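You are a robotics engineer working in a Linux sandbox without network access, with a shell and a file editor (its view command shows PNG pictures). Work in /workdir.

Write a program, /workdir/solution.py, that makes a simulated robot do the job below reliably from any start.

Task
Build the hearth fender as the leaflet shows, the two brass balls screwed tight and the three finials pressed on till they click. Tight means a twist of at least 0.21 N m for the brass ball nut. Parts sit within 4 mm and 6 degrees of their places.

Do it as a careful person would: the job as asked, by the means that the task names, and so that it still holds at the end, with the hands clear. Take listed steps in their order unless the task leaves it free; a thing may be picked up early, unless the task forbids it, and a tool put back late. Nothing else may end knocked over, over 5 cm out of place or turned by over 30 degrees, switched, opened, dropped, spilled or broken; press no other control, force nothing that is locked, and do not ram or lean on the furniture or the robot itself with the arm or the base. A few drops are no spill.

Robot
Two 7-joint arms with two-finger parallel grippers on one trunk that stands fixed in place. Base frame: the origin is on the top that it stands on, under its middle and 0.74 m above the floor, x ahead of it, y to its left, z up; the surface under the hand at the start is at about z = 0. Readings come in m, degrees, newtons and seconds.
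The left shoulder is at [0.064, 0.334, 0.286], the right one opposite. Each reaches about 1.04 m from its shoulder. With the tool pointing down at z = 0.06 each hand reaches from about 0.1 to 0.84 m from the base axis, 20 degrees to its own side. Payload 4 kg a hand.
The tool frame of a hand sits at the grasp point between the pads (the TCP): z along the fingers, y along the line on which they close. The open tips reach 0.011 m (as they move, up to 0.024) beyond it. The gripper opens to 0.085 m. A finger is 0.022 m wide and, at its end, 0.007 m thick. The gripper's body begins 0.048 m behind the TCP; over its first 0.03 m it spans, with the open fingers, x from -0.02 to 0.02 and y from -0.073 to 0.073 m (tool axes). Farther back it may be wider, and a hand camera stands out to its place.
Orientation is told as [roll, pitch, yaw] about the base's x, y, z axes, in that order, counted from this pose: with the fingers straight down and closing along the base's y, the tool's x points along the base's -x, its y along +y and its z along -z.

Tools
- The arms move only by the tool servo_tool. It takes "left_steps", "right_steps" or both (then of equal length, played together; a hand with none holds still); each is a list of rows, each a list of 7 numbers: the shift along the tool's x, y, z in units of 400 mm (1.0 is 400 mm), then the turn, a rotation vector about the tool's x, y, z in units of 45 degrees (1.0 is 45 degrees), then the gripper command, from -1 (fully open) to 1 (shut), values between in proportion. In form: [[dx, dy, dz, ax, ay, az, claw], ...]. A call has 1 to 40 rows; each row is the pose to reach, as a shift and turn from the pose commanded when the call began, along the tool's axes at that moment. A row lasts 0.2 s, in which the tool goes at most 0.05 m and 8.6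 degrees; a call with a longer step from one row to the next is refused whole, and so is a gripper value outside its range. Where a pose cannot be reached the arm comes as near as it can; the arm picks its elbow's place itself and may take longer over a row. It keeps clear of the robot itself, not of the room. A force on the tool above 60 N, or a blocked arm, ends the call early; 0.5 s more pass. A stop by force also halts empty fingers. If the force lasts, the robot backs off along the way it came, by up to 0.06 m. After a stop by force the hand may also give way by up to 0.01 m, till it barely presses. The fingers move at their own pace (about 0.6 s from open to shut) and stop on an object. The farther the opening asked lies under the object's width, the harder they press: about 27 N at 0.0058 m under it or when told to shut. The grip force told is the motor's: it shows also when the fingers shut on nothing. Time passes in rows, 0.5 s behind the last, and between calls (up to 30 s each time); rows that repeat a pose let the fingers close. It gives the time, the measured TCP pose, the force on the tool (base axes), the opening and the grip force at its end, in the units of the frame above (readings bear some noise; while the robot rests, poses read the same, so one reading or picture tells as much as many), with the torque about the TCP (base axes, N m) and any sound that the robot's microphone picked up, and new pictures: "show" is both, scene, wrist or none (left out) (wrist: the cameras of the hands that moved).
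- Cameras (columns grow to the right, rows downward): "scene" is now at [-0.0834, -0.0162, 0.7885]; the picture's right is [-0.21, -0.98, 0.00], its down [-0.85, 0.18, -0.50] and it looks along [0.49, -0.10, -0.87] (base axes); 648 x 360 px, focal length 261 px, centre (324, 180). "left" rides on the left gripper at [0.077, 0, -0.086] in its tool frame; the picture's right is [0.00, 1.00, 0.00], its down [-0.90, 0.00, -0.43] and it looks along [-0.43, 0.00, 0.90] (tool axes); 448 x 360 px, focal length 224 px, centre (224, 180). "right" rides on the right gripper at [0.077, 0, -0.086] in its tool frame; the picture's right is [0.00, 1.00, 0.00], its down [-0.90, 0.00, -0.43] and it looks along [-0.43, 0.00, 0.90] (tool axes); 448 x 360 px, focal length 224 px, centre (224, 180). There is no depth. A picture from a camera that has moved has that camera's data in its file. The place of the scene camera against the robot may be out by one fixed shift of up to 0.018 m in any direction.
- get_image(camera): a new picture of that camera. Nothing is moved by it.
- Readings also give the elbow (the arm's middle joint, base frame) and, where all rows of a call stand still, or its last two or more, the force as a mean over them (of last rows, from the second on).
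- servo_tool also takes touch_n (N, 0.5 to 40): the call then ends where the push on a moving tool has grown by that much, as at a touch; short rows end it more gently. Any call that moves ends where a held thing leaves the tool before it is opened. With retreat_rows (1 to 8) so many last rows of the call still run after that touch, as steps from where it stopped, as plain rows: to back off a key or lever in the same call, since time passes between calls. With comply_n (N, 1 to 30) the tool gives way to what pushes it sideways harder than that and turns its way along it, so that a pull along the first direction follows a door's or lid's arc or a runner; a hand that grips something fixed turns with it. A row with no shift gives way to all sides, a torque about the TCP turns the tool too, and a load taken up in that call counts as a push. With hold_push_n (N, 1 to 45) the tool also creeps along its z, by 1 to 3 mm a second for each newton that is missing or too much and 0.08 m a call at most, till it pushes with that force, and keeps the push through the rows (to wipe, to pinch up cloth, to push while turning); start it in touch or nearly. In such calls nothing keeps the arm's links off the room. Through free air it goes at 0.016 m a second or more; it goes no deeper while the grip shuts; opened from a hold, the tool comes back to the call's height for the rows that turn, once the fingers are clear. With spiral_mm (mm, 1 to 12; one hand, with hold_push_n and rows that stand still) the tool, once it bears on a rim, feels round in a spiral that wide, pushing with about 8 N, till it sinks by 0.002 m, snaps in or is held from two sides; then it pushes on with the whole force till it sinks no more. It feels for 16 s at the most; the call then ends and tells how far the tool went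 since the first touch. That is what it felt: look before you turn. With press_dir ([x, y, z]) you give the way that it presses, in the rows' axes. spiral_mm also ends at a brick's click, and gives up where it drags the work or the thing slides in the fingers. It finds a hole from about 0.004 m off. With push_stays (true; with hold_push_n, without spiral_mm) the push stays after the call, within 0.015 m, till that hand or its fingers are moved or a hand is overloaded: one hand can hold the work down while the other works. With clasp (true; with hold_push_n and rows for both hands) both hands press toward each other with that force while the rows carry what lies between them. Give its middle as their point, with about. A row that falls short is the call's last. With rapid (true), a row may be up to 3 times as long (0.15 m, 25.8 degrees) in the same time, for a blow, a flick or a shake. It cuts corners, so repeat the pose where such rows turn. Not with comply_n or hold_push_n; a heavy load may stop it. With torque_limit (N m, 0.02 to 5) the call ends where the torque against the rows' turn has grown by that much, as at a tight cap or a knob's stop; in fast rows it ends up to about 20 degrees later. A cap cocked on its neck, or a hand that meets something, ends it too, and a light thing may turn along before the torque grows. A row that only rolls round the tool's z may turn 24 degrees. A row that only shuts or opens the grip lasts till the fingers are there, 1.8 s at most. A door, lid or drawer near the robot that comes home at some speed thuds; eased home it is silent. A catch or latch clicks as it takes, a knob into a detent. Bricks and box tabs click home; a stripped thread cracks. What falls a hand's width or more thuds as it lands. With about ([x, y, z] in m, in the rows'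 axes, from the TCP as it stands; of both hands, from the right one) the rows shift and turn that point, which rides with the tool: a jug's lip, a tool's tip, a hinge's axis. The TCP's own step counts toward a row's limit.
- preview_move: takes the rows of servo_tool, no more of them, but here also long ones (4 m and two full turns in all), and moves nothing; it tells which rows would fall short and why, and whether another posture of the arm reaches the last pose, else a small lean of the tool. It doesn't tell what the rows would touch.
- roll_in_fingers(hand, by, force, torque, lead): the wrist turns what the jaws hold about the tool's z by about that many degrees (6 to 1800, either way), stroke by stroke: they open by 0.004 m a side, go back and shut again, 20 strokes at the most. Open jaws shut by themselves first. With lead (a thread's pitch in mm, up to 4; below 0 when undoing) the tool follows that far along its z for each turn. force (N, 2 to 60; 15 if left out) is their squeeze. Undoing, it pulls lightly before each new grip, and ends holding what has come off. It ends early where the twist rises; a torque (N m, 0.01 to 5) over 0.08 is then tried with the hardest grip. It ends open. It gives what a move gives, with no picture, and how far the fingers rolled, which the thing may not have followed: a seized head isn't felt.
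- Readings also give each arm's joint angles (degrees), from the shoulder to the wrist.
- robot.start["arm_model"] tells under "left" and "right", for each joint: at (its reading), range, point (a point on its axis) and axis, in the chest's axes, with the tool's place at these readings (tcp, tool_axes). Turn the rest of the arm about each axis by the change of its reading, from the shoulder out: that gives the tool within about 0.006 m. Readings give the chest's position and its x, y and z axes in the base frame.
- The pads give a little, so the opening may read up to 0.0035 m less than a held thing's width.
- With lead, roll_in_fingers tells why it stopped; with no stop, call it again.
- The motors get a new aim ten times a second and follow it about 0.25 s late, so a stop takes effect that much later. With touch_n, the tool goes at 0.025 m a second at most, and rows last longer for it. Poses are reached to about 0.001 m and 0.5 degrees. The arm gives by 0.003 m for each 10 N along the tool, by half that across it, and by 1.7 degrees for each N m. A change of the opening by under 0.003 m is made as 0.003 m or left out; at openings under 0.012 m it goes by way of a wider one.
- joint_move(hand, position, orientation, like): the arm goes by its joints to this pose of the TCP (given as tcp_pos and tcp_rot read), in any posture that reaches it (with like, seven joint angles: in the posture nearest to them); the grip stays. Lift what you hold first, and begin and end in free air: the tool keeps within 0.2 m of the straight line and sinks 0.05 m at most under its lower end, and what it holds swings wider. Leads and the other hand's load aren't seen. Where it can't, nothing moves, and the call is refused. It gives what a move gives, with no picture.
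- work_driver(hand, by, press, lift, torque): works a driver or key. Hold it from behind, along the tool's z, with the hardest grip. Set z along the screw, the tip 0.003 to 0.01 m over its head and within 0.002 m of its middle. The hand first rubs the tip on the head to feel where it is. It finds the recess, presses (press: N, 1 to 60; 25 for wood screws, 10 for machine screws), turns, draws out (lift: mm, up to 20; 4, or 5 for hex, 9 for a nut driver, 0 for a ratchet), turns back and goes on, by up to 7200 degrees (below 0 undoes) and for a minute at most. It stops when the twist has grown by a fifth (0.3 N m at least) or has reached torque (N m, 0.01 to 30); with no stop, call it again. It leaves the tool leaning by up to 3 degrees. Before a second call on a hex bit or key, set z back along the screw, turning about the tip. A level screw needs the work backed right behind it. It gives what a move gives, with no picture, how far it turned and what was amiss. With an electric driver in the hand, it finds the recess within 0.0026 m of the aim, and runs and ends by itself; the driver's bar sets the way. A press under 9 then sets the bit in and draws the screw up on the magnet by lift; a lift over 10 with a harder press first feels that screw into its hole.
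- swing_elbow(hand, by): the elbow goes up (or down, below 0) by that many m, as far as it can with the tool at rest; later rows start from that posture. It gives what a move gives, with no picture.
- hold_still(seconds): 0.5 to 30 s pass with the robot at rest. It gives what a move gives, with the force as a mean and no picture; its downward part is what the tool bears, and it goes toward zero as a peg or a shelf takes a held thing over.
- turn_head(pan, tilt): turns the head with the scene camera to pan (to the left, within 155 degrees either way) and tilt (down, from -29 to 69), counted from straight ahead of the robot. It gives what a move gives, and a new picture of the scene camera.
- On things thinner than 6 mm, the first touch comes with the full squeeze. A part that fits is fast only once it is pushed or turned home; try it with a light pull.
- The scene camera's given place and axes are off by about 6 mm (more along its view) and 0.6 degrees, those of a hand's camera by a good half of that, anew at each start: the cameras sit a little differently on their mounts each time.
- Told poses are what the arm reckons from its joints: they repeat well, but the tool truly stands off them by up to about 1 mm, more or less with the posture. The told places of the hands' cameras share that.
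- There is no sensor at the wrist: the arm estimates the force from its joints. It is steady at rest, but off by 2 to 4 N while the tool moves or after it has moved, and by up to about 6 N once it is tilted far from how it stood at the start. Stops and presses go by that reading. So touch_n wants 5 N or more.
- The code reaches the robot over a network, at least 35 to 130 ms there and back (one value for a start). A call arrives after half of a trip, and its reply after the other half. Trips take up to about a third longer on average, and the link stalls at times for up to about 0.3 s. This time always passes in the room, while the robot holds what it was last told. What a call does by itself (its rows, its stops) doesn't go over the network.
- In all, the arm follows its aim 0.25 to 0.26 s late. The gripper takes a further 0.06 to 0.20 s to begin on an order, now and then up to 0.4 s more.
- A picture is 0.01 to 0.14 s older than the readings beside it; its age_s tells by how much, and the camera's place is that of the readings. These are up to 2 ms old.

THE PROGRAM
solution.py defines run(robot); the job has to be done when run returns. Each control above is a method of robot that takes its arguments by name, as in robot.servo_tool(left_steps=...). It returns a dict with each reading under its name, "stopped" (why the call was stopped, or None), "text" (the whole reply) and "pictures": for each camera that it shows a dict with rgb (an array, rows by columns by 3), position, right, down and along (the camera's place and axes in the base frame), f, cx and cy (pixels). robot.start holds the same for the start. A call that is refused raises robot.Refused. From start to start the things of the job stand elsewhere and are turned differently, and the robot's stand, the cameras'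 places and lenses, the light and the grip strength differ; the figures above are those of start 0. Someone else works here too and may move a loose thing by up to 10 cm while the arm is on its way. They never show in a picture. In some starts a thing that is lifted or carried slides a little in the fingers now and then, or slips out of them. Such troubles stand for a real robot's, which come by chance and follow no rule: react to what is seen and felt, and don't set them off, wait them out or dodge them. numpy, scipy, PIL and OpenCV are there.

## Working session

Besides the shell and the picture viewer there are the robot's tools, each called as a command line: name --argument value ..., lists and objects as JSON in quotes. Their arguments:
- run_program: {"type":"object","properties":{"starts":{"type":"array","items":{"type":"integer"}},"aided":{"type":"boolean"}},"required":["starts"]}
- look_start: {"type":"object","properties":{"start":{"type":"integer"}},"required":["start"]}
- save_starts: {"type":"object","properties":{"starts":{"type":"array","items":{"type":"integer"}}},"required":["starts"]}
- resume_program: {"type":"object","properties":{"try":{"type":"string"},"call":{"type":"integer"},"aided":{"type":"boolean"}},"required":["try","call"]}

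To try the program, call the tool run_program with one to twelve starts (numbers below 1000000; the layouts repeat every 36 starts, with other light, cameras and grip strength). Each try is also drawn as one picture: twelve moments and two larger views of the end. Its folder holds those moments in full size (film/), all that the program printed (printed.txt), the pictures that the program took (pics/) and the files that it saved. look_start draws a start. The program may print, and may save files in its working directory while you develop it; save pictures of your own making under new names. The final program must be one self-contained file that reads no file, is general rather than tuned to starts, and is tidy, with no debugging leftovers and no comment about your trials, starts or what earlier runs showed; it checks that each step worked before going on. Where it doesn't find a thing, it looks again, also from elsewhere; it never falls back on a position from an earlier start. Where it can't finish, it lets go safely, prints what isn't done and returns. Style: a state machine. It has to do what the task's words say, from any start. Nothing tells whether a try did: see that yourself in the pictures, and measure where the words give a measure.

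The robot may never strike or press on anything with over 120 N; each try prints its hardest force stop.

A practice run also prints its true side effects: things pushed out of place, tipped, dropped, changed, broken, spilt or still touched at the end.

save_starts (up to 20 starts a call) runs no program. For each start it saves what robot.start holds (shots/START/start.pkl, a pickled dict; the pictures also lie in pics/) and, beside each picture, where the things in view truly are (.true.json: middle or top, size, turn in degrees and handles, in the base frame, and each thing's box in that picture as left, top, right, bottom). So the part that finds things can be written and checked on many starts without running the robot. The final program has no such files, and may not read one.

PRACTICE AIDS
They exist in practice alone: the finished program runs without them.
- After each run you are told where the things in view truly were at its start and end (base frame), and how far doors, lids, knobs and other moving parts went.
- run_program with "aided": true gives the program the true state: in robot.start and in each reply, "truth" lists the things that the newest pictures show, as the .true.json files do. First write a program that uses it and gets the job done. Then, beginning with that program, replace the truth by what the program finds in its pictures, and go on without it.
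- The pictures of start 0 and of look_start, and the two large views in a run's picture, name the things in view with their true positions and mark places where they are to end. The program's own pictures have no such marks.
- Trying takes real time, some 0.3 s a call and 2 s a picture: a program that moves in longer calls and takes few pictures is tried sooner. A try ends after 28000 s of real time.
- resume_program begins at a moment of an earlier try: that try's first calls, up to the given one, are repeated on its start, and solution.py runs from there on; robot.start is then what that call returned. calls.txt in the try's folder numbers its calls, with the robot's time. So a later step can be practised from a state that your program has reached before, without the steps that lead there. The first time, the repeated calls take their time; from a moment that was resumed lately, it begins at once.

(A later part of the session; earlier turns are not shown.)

```bash
cd /workdir && cat src/e_arm.py src/g_sight.py
```

```text
# ----------------------------------------------------------------------------- arms

TOOL_DOWN = np.diag([-1.0, 1.0, -1.0])
CAMERA_MOUNT = pose(np.column_stack([EY, unit((-0.9027, 0, -0.4302)), unit((-0.4302, 0, 0.9027))]),
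                    (0.077, 0, -0.086))
HOVERING, PARKED = np.radians([[0, -6, 0, 58, 0, 110, 0], [-20, -20, -22, 60, 0, 60, 0]])
LINK_RADIUS, ELBOW_RADIUS = 0.058, 0.068
BERTH = 0.02                                    # around the robot's own parts
WIDE, NARROW, TIGHT = 0.038, 0.018, 0.005       # margins on the way
# Ways round a thing: the tool goes up, toward the shoulder and aside, and the first joint swings the elbow round.
DETOURS = [(0.07, 0, 0, 0), (0.15, 0, 0, 0), (0.26, 0, 0, 0), (0.08, 0.08, 0, 0), (0.2, 0.15, 0, 0), (0.12, -0.12, 0, 0),
           (0.07, 0, 0.1, 0), (0.07, 0, -0.1, 0), (0.1, 0, 0, 0.8), (0.1, 0, 0, -0.8)]


class Room:
    """What a moving arm has to keep clear of; the other arm counts as parked unless its posture is given."""

    def __init__(self, arm, things, scene=None, other_posture=PARKED, berth=BERTH):
        self.things, self.scene = Obstacles([*things, MAST, *(scene.bench.walls if scene else ())]), scene
        self.body, self.berth = Obstacles([HEAD] + arm.other.body(other_posture)), berth
        self.column, self.mast = Obstacles(arm.body(arm.q)[:1]), Obstacles([MAST])

    def clearance(self, centres, radii, of_links=False):
        free = np.minimum(self.things.clearance(centres, radii), (centres[..., 2] - radii).min(1) + 3 * MM)
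        for body in (self.body, self.mast if of_links else self.column):
            free = np.minimum(free, body.clearance(centres, radii, 0.04 + self.berth) - self.berth)
        return np.minimum(free, self.scene.clutter.clearance(centres, radii)) if self.scene else free

    def screens(self, eye, point):
        return (any(solids.hides(eye, point[None]).any() for solids in (self.things, self.body, self.column))
                or self.scene.clutter.clearance(np.linspace(point, eye, 20)[None], 0.008)[0] < 0)

    def around(self, spheres, poses):
        return self.clearance(carry(np.array(poses), spheres[:, :3]), spheres[:, 3])


class Arm:
    """One arm: its readings, its plans in joint space and its moves."""

    def __init__(self, link, side):
        self.link, self.side, self.other = link, side, None
        start = link.reply
        self.chain = Chain(start["arm_model"][side],
                           pose(np.array(start["chest axes"]).T, start["chest position"]))
        self.camera = Camera()
        self.opening = FULL_GAP
        self.load = None            # the thing in the fingers, with its pose in the tool frame
        self.trail = []             # the postures by way of which it has lately come

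    def reading(self, name):
        return np.array(self.link.reply[f"{self.side}_{name}"], float)

    @property
    def tool(self):
        turned = Rotation.from_euler("xyz", self.reading("tcp_rot"), degrees=True).as_matrix()
        return pose(turned @ TOOL_DOWN, self.reading("tcp_pos"))

    @property
    def q(self):
        return np.radians(self.reading("joint angles"))

    @property
    def gap(self):
        return float(np.clip(self.reading("finger_gap"), 0, FULL_GAP))

    @property
    def held(self):
        return Thing(self.load.shape, self.tool @ self.load.pose)

    def body(self, q):
        """Column, upper arm, forearm and hand in a posture."""
        tools, points, _ = self.chain.forward(q[None])
        shoulder, elbow, wrist = points[0, [1, 3, 5]] / MM
        links = [strut(self.chain.shoulder / MM * (1, 1, 0), self.chain.shoulder / MM + 50 * EZ, 50)]
        links += [strut(a - 45 * unit(b - a), b + 45 * unit(b - a), LINK_RADIUS / MM)
                  for a, b in ((shoulder, elbow), (elbow, wrist))]
        return ([Thing(Shape("link", None, [link]), np.eye(4)) for link in links]
                + [Thing(hand_shape(round(FULL_GAP / MM)), tools[0])])

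    def in_own_picture(self):
        solids = hand_shape(round(self.gap / MM)).solids
        return self.body(self.q)[:3] + [Thing(Shape("fingers", None, solids[:2] + solids[6:]), self.tool)]

    # ---- planning

    def link_clearance(self, q, room):
        """The free room around upper arm and forearm, and between upper arm and hand."""
        tools, points, _ = self.chain.forward(q)
        shoulder, elbow, wrist = (points[:, j, None] for j in (1, 3, 5))
        shares = np.linspace(0, 1, 7)[:, None]
        upper, fore = shoulder + shares * (elbow - shoulder), elbow + shares * (wrist - elbow)
        radii = np.where(np.arange(11) == 4, ELBOW_RADIUS, LINK_RADIUS)
        free = room.clearance(np.hstack([upper[:, 2:], fore[:, 1:]]), radii, of_links=True)
        hand = carry(tools, [(0, 0, -0.2), (0.05, 0, -0.15), (0.05, 0, -0.09), (0, 0, -0.06)])
        folded = np.linalg.norm(hand[:, :, None] - upper[:, None], axis=-1).min((1, 2)) - 0.125
        return np.minimum(free, folded)

    def postures_along(self, poses, room):
        """Postures at the first pose from which the arm follows all of them, the best first; and its cost."""
        first = self.chain.postures(poses[0])
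        q = first = first[first[:, 5] > 0]
        cost = np.zeros(len(q))
        for target in poses:
            if not len(q):
                break
            moved, reached = self.chain.follow(q, target, 3)
            slack, free = np.degrees(self.chain.slack(moved)), self.link_clearance(moved, room)
            good = reached & (slack > 4) & (free > 0.012) & (np.abs(moved - q).max(1) < 0.6)
            strain = np.maximum(0, 1 - slack / 20) + np.maximum(0, 1 - free / 0.04)
            first, q, cost = first[good], moved[good], np.maximum(cost, strain)[good]
        if not len(q):
            return q, np.inf
        elbow = self.chain.forward(q)[1][:, 3] - self.chain.shoulder
        cost = cost + 2.5 * (0.42 - elbow[:, 2]) + 0.25 * np.abs(first[:, [2, 4]]).sum(1)
        cost = cost + 0.1 * np.abs(first - self.q).max(1)
        return first[np.argsort(cost)], cost.min()

    def spheres(self):
        """The hand and its load, each as spheres in the tool frame."""
        groups = [hand_shape(round(self.gap / MM)).spheres]
        if self.load:
            load = self.load.shape.spheres
            groups.append(np.column_stack([carry(self.load.pose, load[:, :3]), load[:, 3]]))
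        return groups

    def waypoints(self, goal):
        """The present posture, the goal, and postures by way of which one may be reached from the other."""
        nodes = [self.q, goal, HOVERING, (self.q + goal) / 2, *self.trail]
        for q in (nodes[0], nodes[1], nodes[3]):
            tool = self.chain.forward(q[None])[0][0]
            inward = unit((self.chain.shoulder - tool[:3, 3]) * (1, 1, 0))
            for rise, pull, aside, swing in DETOURS:
                target = shift(*(rise * EZ + pull * inward + aside * np.cross(inward, EZ))) @ tool
                raised, reached = self.chain.follow(q[None] + swing * np.eye(7)[0], target, 7)
                if reached[0] and self.chain.slack(raised)[0] > 0.03:
                    nodes.append(raised[0])
            nodes += [np.array([q[0], lean, 0, 0.9, *q[4:]]) for lean in (0, 0.3)]
        for swing in (-0.7, 0.7):
            nodes += [np.array([swing, *HOVERING[1:6], roll]) for roll in (self.q[6], goal[6])]
        return np.array(nodes)

    def route(self, goal, room, margin):
        """Postures on the way to the goal, with free straight moves in joint space between them."""
        groups = self.spheres()
        margins = np.array([0.55 * margin, margin, max(margin, 0.028)][:1 + len(groups)])

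        def clearance(q):
            poses = self.chain.forward(q)[0]
            return np.column_stack([self.link_clearance(q, room), *(room.around(group, poses) for group in groups)])

        nodes = self.waypoints(goal)
        tools, free = self.chain.forward(nodes)[0], clearance(nodes)

        def is_free(a, b):
            span = np.abs(nodes[b] - nodes[a]).max()
            length = max(span * 0.35, np.linalg.norm(tools[b, :3, 3] - tools[a, :3, 3]))
            shares = np.linspace(0, 1, int(length / 0.02) + 3)[1:-1, None]
            widening = 5 * margins * length
            need = np.minimum(free[a] + widening * shares, free[b] + widening * (1 - shares))
            need, way = np.minimum(need - MM, margins), nodes[a] + shares * (nodes[b] - nodes[a])
            return all((clearance(way[k::3]) >= need[k::3]).all() for k in range(min(3, len(way))))

        usable = [k for k in range(1, len(nodes)) if k == 1 or (free[k] > margins).all()]
        tipping = angle(tools[:, None, 2, :3], tools[:2, 2, :3]).min(1) / 15 * bool(self.load)
        effort = np.abs(nodes[:, None] - nodes).max(-1) + 0.3 + tipping
        queue, done = [(0.0, 0.0, (0,))], set()
        while queue:
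            _, spent, way = heapq.heappop(queue)
            last = way[-1]
            if last in done or (len(way) > 1 and not is_free(way[-2], last)):
                continue
            if last == 1:
                return nodes[list(way[1:])]
            done.add(last)
            for k in usable:
                total = spent + effort[last, k]
                heapq.heappush(queue, (total + (k != 1) * effort[k, 1], total, way + (k,)))
        return None

    # ---- moving

    def travel(self, postures, room, margins=(WIDE, NARROW)):
        """Go to one of these postures, in short legs where it is narrow. Tells whether there was a way."""
        for goal, margin in itertools.product(postures[:8], margins):
            way = self.route(goal, room, margin)
            if way is not None:
                self.trail = [*self.trail, self.q, *way][-8:]
                if all(self.jump(q, 75 if margin == WIDE else 22) for q in way):
                    return True
        return False

    def jump(self, goal, leg, halvings=5):
        """Move by the joints, at most so many degrees at a time, so that the robot takes the straight way."""
        span = np.degrees(np.abs(goal - self.q))
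        if span.max() < 0.3:
            return True
        if span[:6].max() < leg:
            tool = self.chain.forward(goal[None])[0][0]
            angles = Rotation.from_matrix(tool[:3, :3] @ TOOL_DOWN).as_euler("xyz", degrees=True)
            with contextlib.suppress(self.link.refused):
                reply = self.link.call("joint_move", hand=self.side, position=tool[:3, 3].tolist(),
                                       orientation=angles.tolist(), like=np.degrees(goal).tolist())
                if reply["stopped"]:
                    raise Setback(f"the {self.side} arm was stopped on its way: {reply['stopped']}")
                return apart(self.tool, tool)[0] < 0.01
        return (halvings > 0 and span.max() > 10
                and self.jump((self.q + goal) / 2, leg, halvings - 1) and self.jump(goal, leg, halvings - 1))

    def rows(self, poses):
        here, claw = inverse(self.tool), float(np.clip(1 - 2 * self.opening / FULL_GAP, -1, 1))
        steps = [here @ target for target in poses]
        return {self.side + "_steps": [[*(s[:3, 3] / 0.4).tolist(), *(rotvec(s[:3, :3]) / (np.pi / 4)).tolist(), claw]
                                       for s in steps]}

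    def play(self, poses, **options):
        return self.link.call("servo_tool", **self.rows(poses), **options)

    def glide(self, target, step=0.02, rest=0, **options):
        """Move the tool on a straight line and stay there for some rows. Tells whether nothing stopped it."""
        poses = line(self.tool, target, step) + [target] * rest
        return not any(self.play(poses[k:k + 40], **options)["stopped"] for k in range(0, len(poses), 40))

    def rub(self, force, shifts, **options):
        """Push straight down with a force, and shift the tool sideways by each of some vectors meanwhile."""
        here = self.tool
        self.play([shift(*way[:2]) @ here for way in shifts], hold_push_n=force, press_dir=(-here[2, :3]).tolist(), **options)

    def press(self, force, rows=5, **options):
        self.rub(force, np.zeros((rows, 3)), **options)

    def ease(self):
        """Take back a push, which would drive the hand down once the fingers open."""
        if self.reading("contact_force")[2] > 7:
            self.press(3, 3)

    def can_glide(self, *targets):
        """Whether the robot itself finds these poses in reach, one after the other."""
        reply = self.link.ask("preview_move", **self.rows(targets))
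        return "fall short" not in reply["text"]

    def set_fingers(self, opening):
        self.opening = float(np.clip(opening, 0, FULL_GAP))
        if abs(self.gap - self.opening) > 2 * MM:
            self.play([self.tool] * 2)


class Link:
    """The robot's controls, with the newest readings and what was heard."""

    def __init__(self, robot):
        self.robot, self.refused, self.reply = robot, robot.Refused, robot.start
        self.sounds = ""

    def ask(self, control, **arguments):
        return getattr(self.robot, control)(**arguments)

    def call(self, control, **arguments):
        self.reply = self.ask(control, **arguments)
        self.sounds += " ".join(row for row in self.reply["text"].splitlines() if row.startswith("heard"))
        return self.reply
# ----------------------------------------------------------------------------- looking

SKYLINE = Thing(Shape("all that may stand on the bench", None, [box((-1000, 1500), (-1500, 1500), (0, 265))]), np.eye(4))
SURVEY_HEIGHT, NEAR = 0.44, 0.25


class Sight:
    """Takes the cameras where they are needed, and keeps the scene up to date by their pictures."""

    def __init__(self, link, arms):
        self.link, self.arms, self.scene = link, arms, None
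        self.out, self.sweeps, self.calibrated = set(arms), 0, False

    def room(self, arm, high, other_posture=PARKED):
        """An arm that is above all things and is to end there stays above them; any other minds each of them."""
        above = Room(arm, [SKYLINE], self.scene, other_posture)
        is_above = min(above.around(group, [arm.tool])[0] for group in arm.spheres()) > 0
        if high and (is_above or not (self.scene and self.scene.things)):
            return above
        return Room(arm, self.scene.things, self.scene, other_posture)

    def park(self, arm):
        if arm in self.out:
            if not arm.travel([PARKED], self.room(arm, True, arm.other.q), (WIDE, NARROW, TIGHT)):
                raise Setback(f"the {arm.side} arm finds no way up")
            self.out.discard(arm)

    def go(self, arm, postures, high=False):
        """Move one arm, with the other one parked. Tells whether there was a way."""
        self.park(arm.other)
        self.out.add(arm)
        return arm.travel(postures, self.room(arm, high))

    def picture(self, arm):
        data = self.link.ask("get_image", camera=arm.side)["pictures"][arm.side]
        robot = arm.in_own_picture() + arm.other.body(arm.other.q) + [MAST]
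        return Picture(data, arm.camera, robot, self.scene.bench)

    def find_bench(self):
        camera, pictures = Camera(), []
        robot = [MAST] + [part for arm in self.arms for part in arm.body(arm.q)]
        for pan in (-35, 25):
            pictures.append(Picture(self.link.call("turn_head", pan=pan, tilt=58)["pictures"]["scene"], camera, robot))
            camera.learn(pictures[-1])
        self.scene = Scene(Bench(pictures))

    def views(self, arms, target, count, distance=NEAR, high=False, taken=(), across=None, dip=65):
        """Pictures of a point from different sides, or from above all things; the arm that is out goes first."""
        things, pictures = [SKYLINE] if high else self.scene.things, []
        for _ in range(count):
            poses = [picture.pose for picture in (*taken, *pictures)]
            options = [(cost + 2 * (arm not in self.out), k, arm, q) for arm in arms for k, (cost, q) in enumerate(
                viewpoints(arm, Room(arm, things, self.scene), target, distance, poses, high, across, dip))]
            for _, _, arm, q in sorted(options, key=lambda option: option[0])[:6]:
                arm.set_fingers(FULL_GAP)
                if self.go(arm, [q], high):
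                    pictures.append(self.picture(arm))
                    break
        return pictures

    def sweep(self):
        """Pictures of all of the bench that is in reach; each sweep takes them from other places."""
        bench, pictures = self.scene.bench, []
        offset = 0.618 * self.sweeps % 1
        rows = np.linspace(bench.low[1] + 0.2, bench.high[1] - 0.2, 3) + 0.1 * ((offset + 0.5) % 1 - 0.5)
        columns = np.arange(bench.low[0] + 0.15 - 0.12 * offset, bench.high[0] - 0.05, 0.25)
        points = [np.array([u, v]) @ bench.axes for k, u in enumerate(columns) for v in rows[::(-1) ** k]]
        points = [p for p in points if p[0] > -0.02 and np.hypot(p[0] - 0.1, p[1] * 1.15) < 0.93]
        self.sweeps += 1
        for arm in sorted(self.arms, key=lambda arm: arm not in self.out):
            for point in (p for p in points if (p[1] > 0) == (arm.side == "left")):
                for picture in self.views([arm], point, 1, SURVEY_HEIGHT, high=True):
                    arm.camera.learn(picture)
                    pictures.append(picture)
        return pictures

    def calibrate(self, pictures, near):
        """Learn how the hands' cameras sit, from views of the base."""
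        base, chosen = self.scene.base, []
        for arm in sorted(self.arms, key=lambda arm: arm not in self.out):
            views = best_views(base, [p for p in pictures if p.camera is arm.camera], 4)
            views = [p for p in views if p.shows(p.project(carry(base.pose, BASE.vertices))).mean() > 0.7]
            fresh = (self.views([arm], base.middle, 4) if near
                     else self.views([arm], base.middle, 2 - len(views), SURVEY_HEIGHT, True, views))
            for picture in fresh:
                arm.camera.learn(picture)
            pictures += fresh
            chosen += views + fresh
        adjust([base], chosen, ON_BENCH, (5 if near else 12) * MM, self.scene.without(base),
               cameras=[arm.camera for arm in self.arms])
        for picture in pictures:
            picture.develop()
        self.scene.put_fender(base.pose)
        self.calibrated = near

    def look_at_rack(self, pictures):
        """Add views across the block while a bar is still to be set, and see which bars stand in it."""
        scene = self.scene
        for rack in scene.of(RACK) if scene.loose(*BARS) or any(map(scene.missing, BARS)) else ():
            pictures += self.views(self.arms, rack.middle + 0.08 * EZ, 2, 0.33, high=True, across=rack.pose[:3, 1])
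            scene.read_rack(pictures)

    def survey(self):
        """Look over the whole bench, and closer at all that is in doubt."""
        scene, pictures = self.scene, self.sweep()
        if scene.of(BASE):
            self.find_fender(pictures)
            scene.review(pictures)
        else:
            scene.search([BASE], pictures)
            if not scene.of(BASE):
                return
            self.calibrate(pictures, near=False)
        if not scene.has_leaflet:
            scene.search_leaflets(pictures)
        scene.search(FIXTURES, pictures)
        self.look_at_rack(pictures)
        if not self.calibrated:
            if self.sweeps < 2 and not (scene.has_leaflet and scene.loose(*BARS)):
                return      # the hands go no lower till the tall things are known
            scene.clutter = Clutter(pictures, scene.things)
            self.calibrate(pictures, near=True)
            scene.review(pictures)
            scene.read_rack(pictures)
        if scene.mounted:
            scene.search_slots(pictures)
        scene.search([*FIXTURES, *PARTS], pictures)
        scene.clutter = Clutter(pictures, scene.things)
        inspected = []
        for _ in range(3):
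            fresh = [part for part in scene.loose() if part not in inspected and scene.in_doubt(part)]
            if inspected and not fresh:
                break
            for part in fresh:
                pictures += self.views(self.arms, part.middle, 3 if part.shape in BARS else 2)
            scene.review(pictures)
            scene.search(PARTS, pictures)
            inspected += fresh + [scene.base]
        self.make_do(pictures)
        scene.clutter = Clutter(pictures, scene.things)

    def make_do(self, pictures):
        """Where the part that comes next is nowhere plain to see, settle on the likeliest one after a closer look."""
        scene, shape = self.scene, self.scene.next_slots[0].shape
        for _ in range(2):
            if not scene.loose(shape):
                scene.search([shape], pictures, least=SURE / 3)
                for part in scene.loose(shape):
                    views = self.views(self.arms, part.middle, 3)
                    pictures += views
                    if examine(part, views, scene.things) < SURE / 2:
                        scene.things.remove(part)
                        scene.phantoms.append(part)

    def look_around(self, place):
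        """Bring the scene up to date around a place."""
        scene, place = self.scene, place * (1, 1, 0)
        at_fender = scene.base.shape.distance(carry(inverse(scene.base.pose), place[None] + 0.03 * EZ))[0] < 0.06
        pictures = self.views(self.arms, place + (0.1 if at_fender else 0.02) * EZ, 3, 0.33)
        if not pictures:
            return
        self.find_fender(pictures)
        scene.review(pictures)
        scene.search([RACK, RING_BLOCK], pictures, place - 0.25, place + 0.25)
        if any(np.linalg.norm(rack.middle - place) < 0.22 for rack in scene.of(RACK)):
            self.look_at_rack(pictures)
        if at_fender:
            scene.search_slots(pictures)
            self.check_rings(pictures)
        scene.search(PARTS, pictures, place - 0.25, place + 0.25)
        scene.clutter.carve(pictures)
        scene.clutter.leave_out(scene.things)

    def check_rings(self, pictures):
        """Give up the rings that have fallen out, and with them the brass rail, as long as no nut holds that."""
        scene = self.scene
        rings = [slot for slot in scene.slots if slot.shape is RING and slot.part]
        for slot in () if any(part.shape is NUT for part in scene.mounted) else rings:
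            if not (fills(slot.part, pictures, scene.without(slot.part), 0) or self.check_slot(slot)):
                next(slot for slot in scene.slots if slot.shape is BRASS).part = None

    def find_fender(self, pictures):
        """Follow the base if it has been moved."""
        scene = self.scene
        base, before = scene.base, scene.base.pose
        views = best_views(base, pictures, 4)
        if agreement(base, views, scene.things)[1] < 0.7:
            return
        if examine(base, views, scene.things) < SURE:
            others = scene.without(base, *scene.mounted)
            field = Field("iron", pictures, others, scene.bench, base.middle - 0.2, base.middle + 0.2)
            found = max([base] + discover(BASE, 1, field, pictures, others, scene.doubt, 0), key=lambda t: t.score)
            base.pose = found.pose if found.score > SURE / 2 else before
        scene.put_fender(base.pose @ turn(EZ, 180 * (base.pose[:3, 0] @ before[:3, 0] < 0)))

    def check_slot(self, slot):
        """Look at a slot from several sides, and give up its part if that does not sit in it."""
        scene, part = self.scene, slot.part
        pictures = self.views(self.arms, part.middle, 3, dip=50)
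        if pictures:
            self.find_fender(pictures)
        if not pictures or scene.sits(slot, pictures, benefit=20):
            return True
        slot.part, part.shape = None, kind_of(part, pictures, scene.without(part))
        if examine(part, pictures, scene.things) < SURE / 2:
            scene.things.remove(part)
        return False

    def watch_part(self, part, picture):
        """Fit a part that is about to be taken. Tells whether it, or the block that it stands in, is still there."""
        scene = self.scene
        racks = scene.of(RACK) if scene.stands_in_rack(part) else []
        for thing in (part, *racks):
            fit, others = Thing(thing.shape, thing.pose), scene.without(thing)
            play = freedom(4, 4, 0.3, 0.4, 0.4, 2) if racks else freedom(8, 8, 0.3, 0.2, 0.2, 8)
            adjust([fit], [picture], play, 4 * MM, others)
            if (np.linalg.norm(fit.middle - thing.middle) < (4 if racks else 6.5) * MM
                    and apart(fit.pose, thing.pose)[1] < 7 and likeness(fit, [picture], others)[0] > 0.5):
                if thing is part:       # a finial is seen here at a grazing angle, and has been studied before
                    part.pose = between(part.pose, fit.pose, 0.4 if part.shape is FINIAL else 1)
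                return True
        return False

    def step_aside(self, arm):
        """Shift the hand to where its camera sees the part in the fingers against the bare bench."""
        scene, load, room = self.scene, arm.load, Room(arm, self.scene.things, self.scene)
        alike = Obstacles([thing for thing in scene.things if thing.shape.tone == load.shape.tone])
        corners, options = carry(load.pose, scattered(load.shape.vertices, 30)), []
        for distance, azimuth in [(0, 0), *itertools.product((0.05, 0.1), range(0, 360, 45))]:
            tool = shift(*distance * heading(azimuth)) @ arm.tool
            eye = carry(tool, CAMERA_MOUNT[:3, 3])
            rays = carry(tool, corners) - eye
            ground = eye + rays * eye[2] / np.maximum(-rays[:, 2:], 1e-3)
            blind = alike.hides(eye, ground, 0.012).any(0) | ~scene.bench.contains(ground)
            blind |= scene.clutter.clearance(ground[:, None], 0.0) < 0.015
            options.append((blind.mean() + 1.5 * distance, len(options), tool))
        for _, k, tool in sorted(options):
            way = line(arm.tool, tool, 0.02)
            q, reached = arm.chain.follow(arm.q[None], tool)
            if k == 0 or (room.around(np.vstack(arm.spheres()), way).min() > 0.01 and reached[0]
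                          and arm.link_clearance(q, room)[0] > 0.012 and arm.can_glide(tool)):
                return k and arm.glide(tool, rest=1)

    def watch_load(self, arm):
        """Fit the pose of the part in the fingers, which may have slid."""
        self.step_aside(arm)
        self.fit_load(arm, self.picture(arm))

    def fit_load(self, arm, picture):
        held, tool = arm.held, arm.tool
        adjust([held], [picture], freedom(0.3, 0.6, 0.3, 0.4, 0.2, 0.5), 2 * MM, self.scene.things, tool)
        arm.load.pose = inverse(tool) @ held.pose
        if held.shape is CHANNEL:
            arm.load.pose[1, 3] = 0     # the pads centre it; it hides the fender, which would show the camera's error

    def watch_fender(self, arm, picture, guides):
        """Fit the fender by the parts that guide the one in the fingers. Tells whether it is still there."""
        scene = self.scene
        base, start, others = scene.base.pose, guides[0].pose, scene.without(*guides) + [arm.held]
        adjust(guides, [picture], freedom(3, 3, 0.3, 0.2, 0.2, 1.5), 3 * MM, others)
        edges = support(guides, picture, others)
        is_borne_out = edges > min(0.3 + 0.06 * apart(start, guides[0].pose)[0] / MM, 0.7)
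        scene.put_fender(guides[0].pose @ inverse(start) @ base if is_borne_out else base)
        others = scene.without(scene.base) + [arm.held]
        sums = [pixel_sums(Thing(shape, scene.base.pose), picture, others) for shape in (BASE, FEET)]
        return edges > 0.62 or all(pixels < 150 or filled > 0.55 * pixels for filled, pixels, _, _ in sums)
```

```bash
cd /workdir && cat /tmp/w/d3.py; cat dev/res.py; cat dev/snap.py; cat dev/x_in.py; cat dev/build.py; cat /tmp/w/lg.sh; ls runs; ls runs/024_start238 | head -30
```

```text
import sys; sys.path[:0]=['/workdir/dev','/tmp/w']
from snap import *
np.set_printoptions(precision=3,suppress=True,linewidth=150)
job=job_at(sys.argv[1],int(sys.argv[2])); sc=job.scene; slot=sc.next_slots[0]
part=sc.loose(slot.shape)[0]; print(part.middle,part.pose[:3,2],'slot',sc.seat(slot)[:3,3])
for margin in MARGINS[::2]:
    P=Planner(sc,job.arms,part,[],margin); st=P.start
    print(margin,'can take',st.can_take(),'blockers',blockers(part,0.05,sc.loose(),part),'direct',P.direct(slot),'regrip',P.by_regrip(slot),'away',P.by_regrip(None),len(st.grips))
for arm in job.arms:
    room=P.rooms[arm]
    for cost,hold,grip in st.grips[:14]:
        tool=st.pose@grip; r=st.reach(arm,tool,hold.width)
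        sp=hand_shape(round(hold.width/MM)+8).spheres; c=carry(np.array([tool]),sp[:,:3])
        print(arm.side,'%.1f'%cost,np.round(tool[:3,3],3),np.round(tool[:3,2],2),np.round(tool[:3,0],1),'spans',arm.chain.spans(tool),'things %.0f body %.0f col %.0f clut %.0f'%(1000*room.things.clearance(c,sp[:,3])[0],1000*room.body.clearance(c,sp[:,3],0.1)[0],1000*room.column.clearance(c,sp[:,3],0.1)[0],1000*sc.clutter.clearance(c,sp[:,3])[0]),len(arm.chain.postures(tool)),bool(r))
"""Resume a recorded run at one of its snapshots, with the present code."""
import sys; sys.path[:0]=['/workdir/dev']
import core,rec,recs,itertools,shutil
from recs import *
def resume(robot,run,call,hook=None,**opt):
    R=Run(run,upto=12); snaps=[int(s[-8:-4]) for s in R.snaps]; s=R.snap(snaps.index(call)); bench=R.bench
    shutil.copy(R.snaps[0],'.')
    before=list(itertools.takewhile(lambda c:c[0]<=call,calls(run)))
    last=[r for _,_,_,r in before if not isinstance(r,str) and 'left_tcp_pos' in r][-1]
    class Robot:
        start={**before[0][3],**last}
        def __getattr__(s,k): return getattr(robot,k)
    def make(_):
        job=core.Job(Robot()); scene=job.sight.scene=Scene(bench)
        scene.things=[Thing(SH[a],p) for a,p,_ in s['things']]
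        for t,x in zip(scene.things,s['things']): t.score=x[2]
        for slot,i in zip(scene.slots,s['slots']): slot.part=None if i is None else scene.things[i]
        scene.clutter.keep(np.float64(s['clutter'])); job.sight.calibrated=True; job.sight.sweeps=1
        job.sight.out={a for a in job.arms if a.side in s['out']}
        for a in job.arms:
            e,c=s['cams'][a.side]; a.camera.error=e; a.camera.bench_colour=lambda c=c:c; a.opening=a.gap
        if scene.of(LEAFLET): scene.bench.keep_wall_behind(scene.of(LEAFLET)[0])
        job.begin=lambda:job.choose
        if hook: hook(job)
        return job
    rec.wrap(vars(core),robot,make=make,before=before,**opt)
"""A Job on the fake robot, restored from a snapshot."""
import os; os.environ['OPENBLAS_NUM_THREADS']='1'
import sys; sys.path[:0]=['/workdir/dev']
from recs import *
from fake import Fake
def job_at(run,k):
    R=Run(run,upto=12); s=R.snap(k); n=int(R.dir.split('start')[-1])
    job=Job(Fake(n)); scene=job.sight.scene=Scene(R.bench)
    scene.things=[Thing(SH[a],p) for a,p,_ in s['things']]
    for slot,i in zip(scene.slots,s['slots']): slot.part=None if i is None else scene.things[i]
    scene.clutter.keep(np.float64(s['clutter'])); job.sight.calibrated=True
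    if scene.of(LEAFLET): scene.bench.keep_wall_behind(scene.of(LEAFLET)[0])
    return job
def run(robot):
    wrap(globals(),robot,limit=7200,setbacks=16)
import glob,sys
parts=[open(f).read().rstrip()+'\n' for f in sorted(glob.glob('/workdir/src/*.py'))]
text='\n\n'.join(parts)
open('/workdir/dev/core.py','w').write(text)
for extra in sys.argv[1:]: text+='\n\n'+open(extra).read()
open('/workdir/solution.py','w').write(text)
#!/bin/bash
# lg.sh run from to  (call numbers)
awk -v a=$2 -v b=$3 '/^  #[0-9]+/{n=substr($1,2)+0} n>=a&&n<=b' /workdir/runs/$1/log.txt | grep -v "^PRINT Setback\| pic \(left\|right\)$" | sed 's/stopped \(in row [0-9]* \)\?(\(left\|right\) hand): //; s/servo [lr] //; s/ cpu .*//; s/, / /g; s/touch_n.: /T/; s/hold_push_n.: /P/; s/[{}'"'"']//g; s/0\.\([0-9][0-9][0-9]\)/.\1/g' | cut -c1-${4:-140}
003_start17
004_start0
005_start4
006_start3
006_start8
007_start34
008_start0
008_start13
008_start5
009_start17
009_start19
009_start21
009_start23
009_start26
009_start28
009_start29
009_start30
009_start32
009_start33
009_start6
009_start9
010_start0
011_start0
012_start0
013_start0
014_start0
015_start0
015_start1
015_start10
015_start11
015_start12
015_start2
015_start3
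015_start4
015_start7
015_start8
016_start41
016_start42
016_start45
016_start49
016_start53
016_start57
016_start59
016_start64
016_start65
016_start66
016_start68
016_start69
017_start101
017_start105
017_start72
017_start74
017_start76
017_start79
017_start81
017_start83
017_start86
017_start88
017_start93
017_start95
018_start68
019_start68
020_start108
020_start113
020_start114
020_start116
020_start117
020_start121
020_start125
020_start129
020_start131
020_start136
020_start137
020_start141
021_start121
022_start150
022_start157
022_start159
022_start163
022_start164
022_start167
022_start170
022_start171
022_start173
022_start175
022_start177
022_start178
024_start217
024_start218
024_start219
024_start220
024_start223
024_start226
024_start227
024_start228
024_start230
024_start232
024_start234
024_start238
calls.txt
cases.pkl
film
film.png
log.txt
ov
printed.txt
rec.pkl
snap_0071.pkl
snap_0105.pkl
snap_0136.pkl
snap_0165.pkl
snap_0198.pkl
snap_0232.pkl
snap_0265.pkl
snap_0295.pkl
snap_0325.pkl
snap_0355.pkl
snap_0385.pkl
snap_0416.pkl
snap_0446.pkl
snap_0460.pkl
snap_0486.pkl
snap_0507.pkl
snap_0516.pkl
snap_0542.pkl
snap_0548.pkl
snap_0576.pkl
snap_0603.pkl
snap_0634.pkl
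```

```bash
cd /workdir && python3 /tmp/w/d3.py 024_start217 -1 2>&1 | cut -c1-170 | head -20; python3 /tmp/w/d3.py 024_start238 -1 2>&1 | cut -c1-170 | sed -n '1,3p;18,32p'; ls runs/024_start217/snap* | tail -4; ls runs/024_start238/snap* | tail -4
```

```text
[ 0.29  -0.115  0.011] [ 0.362 -0.9   -0.242] slot [0.361 0.004 0.198]
0.003 can take False blockers [] direct None regrip None away None 20
-0.0025 can take False blockers [] direct None regrip None away None 20
left 0.1 [ 0.287 -0.11   0.027] [ 0.07 -0.18 -0.98] [-0.4  0.9 -0.2] spans True things -4 body 100 col 100 clut 40 49 False
left 0.1 [ 0.287 -0.11   0.027] [ 0.07 -0.18 -0.98] [ 0.4 -0.9  0.2] spans True things -4 body 100 col 100 clut 40 49 False
left 0.1 [ 0.29  -0.116  0.027] [-0.09  0.22 -0.97] [-0.4  0.9  0.2] spans True things -3 body 100 col 100 clut 40 46 False
left 0.1 [ 0.29  -0.116  0.027] [-0.09  0.22 -0.97] [ 0.4 -0.9 -0.2] spans True things -3 body 100 col 100 clut 40 47 False
left 0.4 [ 0.291 -0.12   0.028] [-0.18  0.45 -0.87] [-0.3  0.8  0.5] spans True things -3 body 100 col 100 clut 40 38 False
left 0.4 [ 0.291 -0.12   0.028] [-0.18  0.45 -0.87] [ 0.3 -0.8 -0.5] spans True things -3 body 100 col 100 clut 40 39 False
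left 0.4 [ 0.285 -0.105  0.028] [ 0.19 -0.48 -0.86] [-0.3  0.8 -0.5] spans True things -3 body 100 col 100 clut 40 49 False
left 0.4 [ 0.285 -0.105  0.028] [ 0.19 -0.48 -0.86] [ 0.3 -0.8  0.5] spans True things -3 body 100 col 100 clut 40 49 False
left 0.7 [ 0.292 -0.122  0.027] [-0.23  0.58 -0.78] [-0.3  0.7  0.6] spans True things -3 body 100 col 100 clut 40 20 False
left 0.7 [ 0.292 -0.122  0.027] [-0.23  0.58 -0.78] [ 0.3 -0.7 -0.6] spans True things -3 body 100 col 100 clut 40 21 False
left 1.0 [ 0.293 -0.124  0.025] [-0.28  0.7  -0.66] [-0.2  0.6  0.8] spans False things -3 body 100 col 100 clut 40 0 False
left 1.0 [ 0.293 -0.124  0.025] [-0.28  0.7  -0.66] [ 0.2 -0.6 -0.8] spans False things -3 body 100 col 100 clut 40 0 False
left 1.5 [ 0.294 -0.125  0.023] [-0.32  0.8  -0.52] [-0.2  0.5  0.9] spans False things -5 body 100 col 100 clut 40 0 False
left 1.5 [ 0.294 -0.125  0.023] [-0.32  0.8  -0.52] [ 0.2 -0.5 -0.9] spans False things -5 body 100 col 100 clut 40 0 False
right 0.1 [ 0.287 -0.11   0.027] [ 0.07 -0.18 -0.98] [-0.4  0.9 -0.2] spans True things -4 body 100 col 100 clut 40 41 False
right 0.1 [ 0.287 -0.11   0.027] [ 0.07 -0.18 -0.98] [ 0.4 -0.9  0.2] spans True things -4 body 100 col 100 clut 40 41 False
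right 0.1 [ 0.29  -0.116  0.027] [-0.09  0.22 -0.97] [-0.4  0.9  0.2] spans True things -3 body 100 col 100 clut 40 37 False
[ 0.143 -0.358  0.011] [ 0.239  0.969 -0.062] slot [ 0.36  -0.345  0.198]
0.003 can take False blockers [] direct None regrip None away None 20
-0.0025 can take False blockers [] direct None regrip None away None 20
right 0.0 [ 0.143 -0.36   0.027] [-0.01 -0.06 -1.  ] [-0.2 -1.   0.1] spans False things 40 body 100 col -29 clut 40 0 False
right 0.0 [ 0.143 -0.36   0.027] [-0.01 -0.06 -1.  ] [ 0.2  1.  -0.1] spans False things 40 body 100 col -29 clut 40 0 False
right 0.1 [ 0.144 -0.356  0.028] [-0.08 -0.31 -0.95] [-0.2 -0.9  0.3] spans False things 40 body 100 col -31 clut 40 0 False
right 0.1 [ 0.144 -0.356  0.028] [-0.08 -0.31 -0.95] [ 0.2  0.9 -0.3] spans False things 40 body 100 col -31 clut 40 0 False
right 0.2 [ 0.141 -0.366  0.028] [ 0.09  0.35 -0.93] [-0.2 -0.9 -0.4] spans False things 40 body 100 col -15 clut 40 0 False
right 0.2 [ 0.141 -0.366  0.028] [ 0.09  0.35 -0.93] [0.2 0.9 0.4] spans False things 40 body 100 col -15 clut 40 0 False
right 0.4 [ 0.144 -0.353  0.028] [-0.11 -0.46 -0.88] [-0.2 -0.9  0.5] spans False things 40 body 100 col -23 clut 40 0 False
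right 0.4 [ 0.144 -0.353  0.028] [-0.11 -0.46 -0.88] [ 0.2  0.9 -0.5] spans False things 40 body 100 col -23 clut 40 0 False
right 0.6 [ 0.145 -0.351  0.027] [-0.15 -0.61 -0.78] [-0.2 -0.8  0.6] spans True things 40 body 100 col -14 clut 40 0 False
right 0.6 [ 0.145 -0.351  0.027] [-0.15 -0.61 -0.78] [ 0.2  0.8 -0.6] spans True things 40 body 100 col -14 clut 40 0 False
right 0.7 [ 0.14  -0.371  0.027] [ 0.16  0.64 -0.75] [-0.2 -0.7 -0.7] spans True things 40 body 100 col -5 clut 40 0 False
right 0.7 [ 0.14  -0.371  0.027] [ 0.16  0.64 -0.75] [0.2 0.7 0.7] spans True things 40 body 100 col -5 clut 40 0 False
right 1.0 [ 0.145 -0.349  0.026] [-0.18 -0.73 -0.66] [-0.2 -0.6  0.7] spans True things 40 body 100 col -11 clut 40 19 False
right 1.0 [ 0.145 -0.349  0.026] [-0.18 -0.73 -0.66] [ 0.2  0.6 -0.7] spans True things 40 body 100 col -11 clut 40 20 False
runs/024_start217/snap_1212.pkl
runs/024_start217/snap_1224.pkl
runs/024_start217/snap_1259.pkl
runs/024_start217/snap_1271.pkl
runs/024_start238/snap_0846.pkl
runs/024_start238/snap_0856.pkl
runs/024_start238/snap_0896.pkl
runs/024_start238/snap_0906.pkl
```

```bash
cd /workdir && cat runs/024_start217/printed.txt | tail -22 | cut -c1-150; echo; cat runs/024_start238/printed.txt | tail -8| cut -c1-150; for r in runs/024*; do echo $r $(grep -c Setback $r/printed.txt) $(grep -c "slipped" $r/printed.txt); done
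```

```text
placed 15 setbacks 8 cpu 292 real 5826 calls 1273 mem 388

placed 15 setbacks 2 cpu 182 real 4467 calls 908 mem 409
runs/024_start217 0 0
runs/024_start218 0 0
runs/024_start219 0 0
runs/024_start220 0 0
runs/024_start223 0 0
runs/024_start226 0 0
runs/024_start227 0 0
runs/024_start228 0 0
runs/024_start230 0 0
runs/024_start232 0 0
runs/024_start234 0 0
runs/024_start238 0 0
```

```bash
cd /workdir && for r in runs/024*; do echo "$r: $(grep "PRINT Setback" $r/log.txt | sed 's/PRINT Setback: the //' | cut -c1-60 | tr '\n' '|')"; done
```

```text
runs/024_start217: right arm was stopped on its way: stopped (right hand): the |brass rail has slipped out|forged ring has slipped out|brass rail is not where it was|right arm was stopped on its way: stopped (right hand): the |left arm was stopped on its way: stopped (left hand): the he|bud finial does not go in|bud finial is not where it was|
runs/024_start218: 
runs/024_start219: fingers met something at the channel rail|forged ring has slipped out|left arm was stopped on its way: stopped (left hand): the he|fingers did not shut on the forged ring|brass ball nut has slipped out|
runs/024_start220: bud finial is not where it was|bud finial does not go in|
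runs/024_start223: 
runs/024_start226: 
runs/024_start227: 
runs/024_start228: right arm was stopped on its way: stopped (right hand): the |
runs/024_start230: 
runs/024_start232: brass ball nut does not go in|
runs/024_start234: right arm was stopped on its way: stopped (right hand): the |
runs/024_start238: right arm was stopped on its way: stopped (right hand): the |bud finial has slipped out|
```

```bash
cd /workdir && grep -n "def rests" -A32 src/c3_search.py; grep -n "def nearest_rest" -A14 src/c3_search.py; grep -n "def gap" -A8 src/*.py; grep -n "def orient" -A28 src/c3_search.py; cat dev/ed.py
```

```text
83:def rests(shape):
84-    """The poses in which a shape stays on the bench."""
85-    tilts = {RING: (90, 0), NUT: (0, 70), FINIAL: (104, 0, 89), POST: (0, 87.3), TWISTED: (0, 90), KNUCKLED: (95.2, 0)}
86-    return [rested(shape, turn(EY, tilt)) for tilt in tilts.get(shape, [0])]
87-
88-
89-def nearest_rest(thing):
90-    """The resting pose that is nearest to a thing's own, and how far its farthest corner is from there."""
91-    shape, axis, options = thing.shape, thing.pose[:3, 2], []
92-    for rest in rests(shape):
93-        tilt = angle(rest[:3, 2], EZ if axis[2] >= 0 or shape not in (RING, BRASS) else -EZ)
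94-        at = (shift(*thing.middle[:2], carry(rest, shape.middle)[2])
95-              @ turn(np.cross(EZ, axis) + 1e-9 * EX, tilt - angle(axis, EZ)) @ shift(*-thing.middle) @ thing.pose)
96-        options.append((at, np.linalg.norm(carry(at - thing.pose, shape.vertices), axis=1).max()))
97-    return min(options, key=lambda option: option[1])
98-
99-
100-def odd_rests(shape):
101-    """Poses of a shape that lies on other things, or has fallen."""
102-    long_ = shape in BARS + RAILS
103-    lying = turn(EY, 0 if shape in RAILS else 90)
104-    poses = [rested(shape, turn(EY, tilt) @ lying, rise * MM)
105-             for tilt in ((0, 14, -14, 30, -30) if long_ else (0, 25, -25)) for rise in (0, 12, 26, 42)]
106-    return poses + [rested(shape, turn(EX, roll)) for roll in (90, 180) if shape in RAILS]
107-
108-
109-def scattered(points, count):
110-    """So many of the points, spread evenly."""
111-    chosen, gaps = [], np.full(len(points), np.inf)
112-    for _ in range(min(count, len(points))):
113-        chosen.append(gaps.argmax())
114-        gaps = np.minimum(gaps, np.linalg.norm(points - points[chosen[-1]], axis=1))
115-    return points[chosen]
89:def nearest_rest(thing):
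90-    """The resting pose that is nearest to a thing's own, and how far its farthest corner is from there."""
91-    shape, axis, options = thing.shape, thing.pose[:3, 2], []
92-    for rest in rests(shape):
93-        tilt = angle(rest[:3, 2], EZ if axis[2] >= 0 or shape not in (RING, BRASS) else -EZ)
94-        at = (shift(*thing.middle[:2], carry(rest, shape.middle)[2])
95-              @ turn(np.cross(EZ, axis) + 1e-9 * EX, tilt - angle(axis, EZ)) @ shift(*-thing.middle) @ thing.pose)
96-        options.append((at, np.linalg.norm(carry(at - thing.pose, shape.vertices), axis=1).max()))
97-    return min(options, key=lambda option: option[1])
98-
99-
100-def odd_rests(shape):
101-    """Poses of a shape that lies on other things, or has fallen."""
102-    long_ = shape in BARS + RAILS
103-    lying = turn(EY, 0 if shape in RAILS else 90)
src/c3_search.py:230:def gap(thing, others):
src/c3_search.py-231-    """The free room around a thing."""
src/c3_search.py-232-    spheres = thing.shape.spheres
src/c3_search.py-233-    return Obstacles(others).clearance(carry(thing.pose[None], spheres[:, :3]), spheres[:, 3])[0]
src/c3_search.py-234-
src/c3_search.py-235-
src/c3_search.py-236-def examine(thing, views, known, slop=7 * MM):
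src/c3_search.py-237-    """Fit and score a thing. A part is taken to rest on the bench unless another pose is clearly better."""
src/c3_search.py-238-    shape, others = thing.shape, [t for t in known if t is not thing]
--
src/e_arm.py:63:    def gap(self):
src/e_arm.py-64-        return float(np.clip(self.reading("finger_gap"), 0, FULL_GAP))
src/e_arm.py-65-
src/e_arm.py-66-    @property
src/e_arm.py-67-    def held(self):
src/e_arm.py-68-        return Thing(self.load.shape, self.tool @ self.load.pose)
src/e_arm.py-69-
src/e_arm.py-70-    def body(self, q):
src/e_arm.py-71-        """Column, upper arm, forearm and hand in a posture."""
338:def orient(part, views, others):
339-    """Find how a nut or a finial is tilted, from views of its sides. Tells the score of that pose."""
340-    shape, lowest = part.shape, carry(part.pose, part.shape.vertices)[:, 2].min()
341-    poses = shift(*part.middle[:2], lowest * (lowest > 7 * MM)) @ tumbles(shape)
342-    misfits = [m for m in (blob_misfits(part, poses, view, others) for view in views) if m is not None]
343-    if len(misfits) > 1:
344-        part.pose = poses[(np.mean(misfits, 0) * np.where(np.arange(len(poses)), 1, 0.75)).argmin()]
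345-    elif shape is NUT:
346-        part.pose = poses[0]
347-    swing = 0.02 if part.pose[2, 2] > 0.99 else 4 if shape is NUT else 20
348-    fits = [Thing(shape, start) for start in (lookalikes(part) if shape is FINIAL else [part.pose])]
349-    for fit in fits:
350-        adjust([fit], views, freedom(10, 10, 3 if lowest > 7 * MM else 0.1, swing, swing, swing), 7 * MM, others)
351-        fit.score = judge(fit, views, others)
352-    best = max(fits, key=lambda fit: fit.score)
353-    rest, distance = nearest_rest(best)
354-    part.pose, part.score = rest if distance < 2.5 * MM else best.pose, best.score
355-    return part.score
356-
357-
358-def kind_evidence(bar, pictures, others):
359-    """For each kind of bar, how much better than a twisted one it explains the pictures of this bar."""
360-    sums = {shape: sum(pixel_sums(Thing(shape, bar.pose), p, others) for p in pictures) for shape in BARS}
361-    filled, inner, spilt, band = sums[TWISTED] + (0, 10, 0, 10)
362-    limit = 0.55 * filled / inner + 0.45 * spilt / band
363-    return {shape: (s[0] - sums[TWISTED][0] - limit * (s[1] - sums[TWISTED][1])) / inner for shape, s in sums.items()}
364-
365-
366-def kind_of(thing, pictures, others):
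def sub(f,a,b):
    f='/workdir/src/'+f+'.py' if '/' not in f else f
    s=open(f).read(); assert s.count(a)==1,(f,a[:60],s.count(a)); open(f,'w').write(s.replace(a,b))
def between(f,a,b,new):
    f='/workdir/src/'+f+'.py' if '/' not in f else f
    s=open(f).read(); i=s.index(a); j=s.index(b,i+1) if b else len(s); open(f,'w').write(s[:i]+new+s[j:])
```

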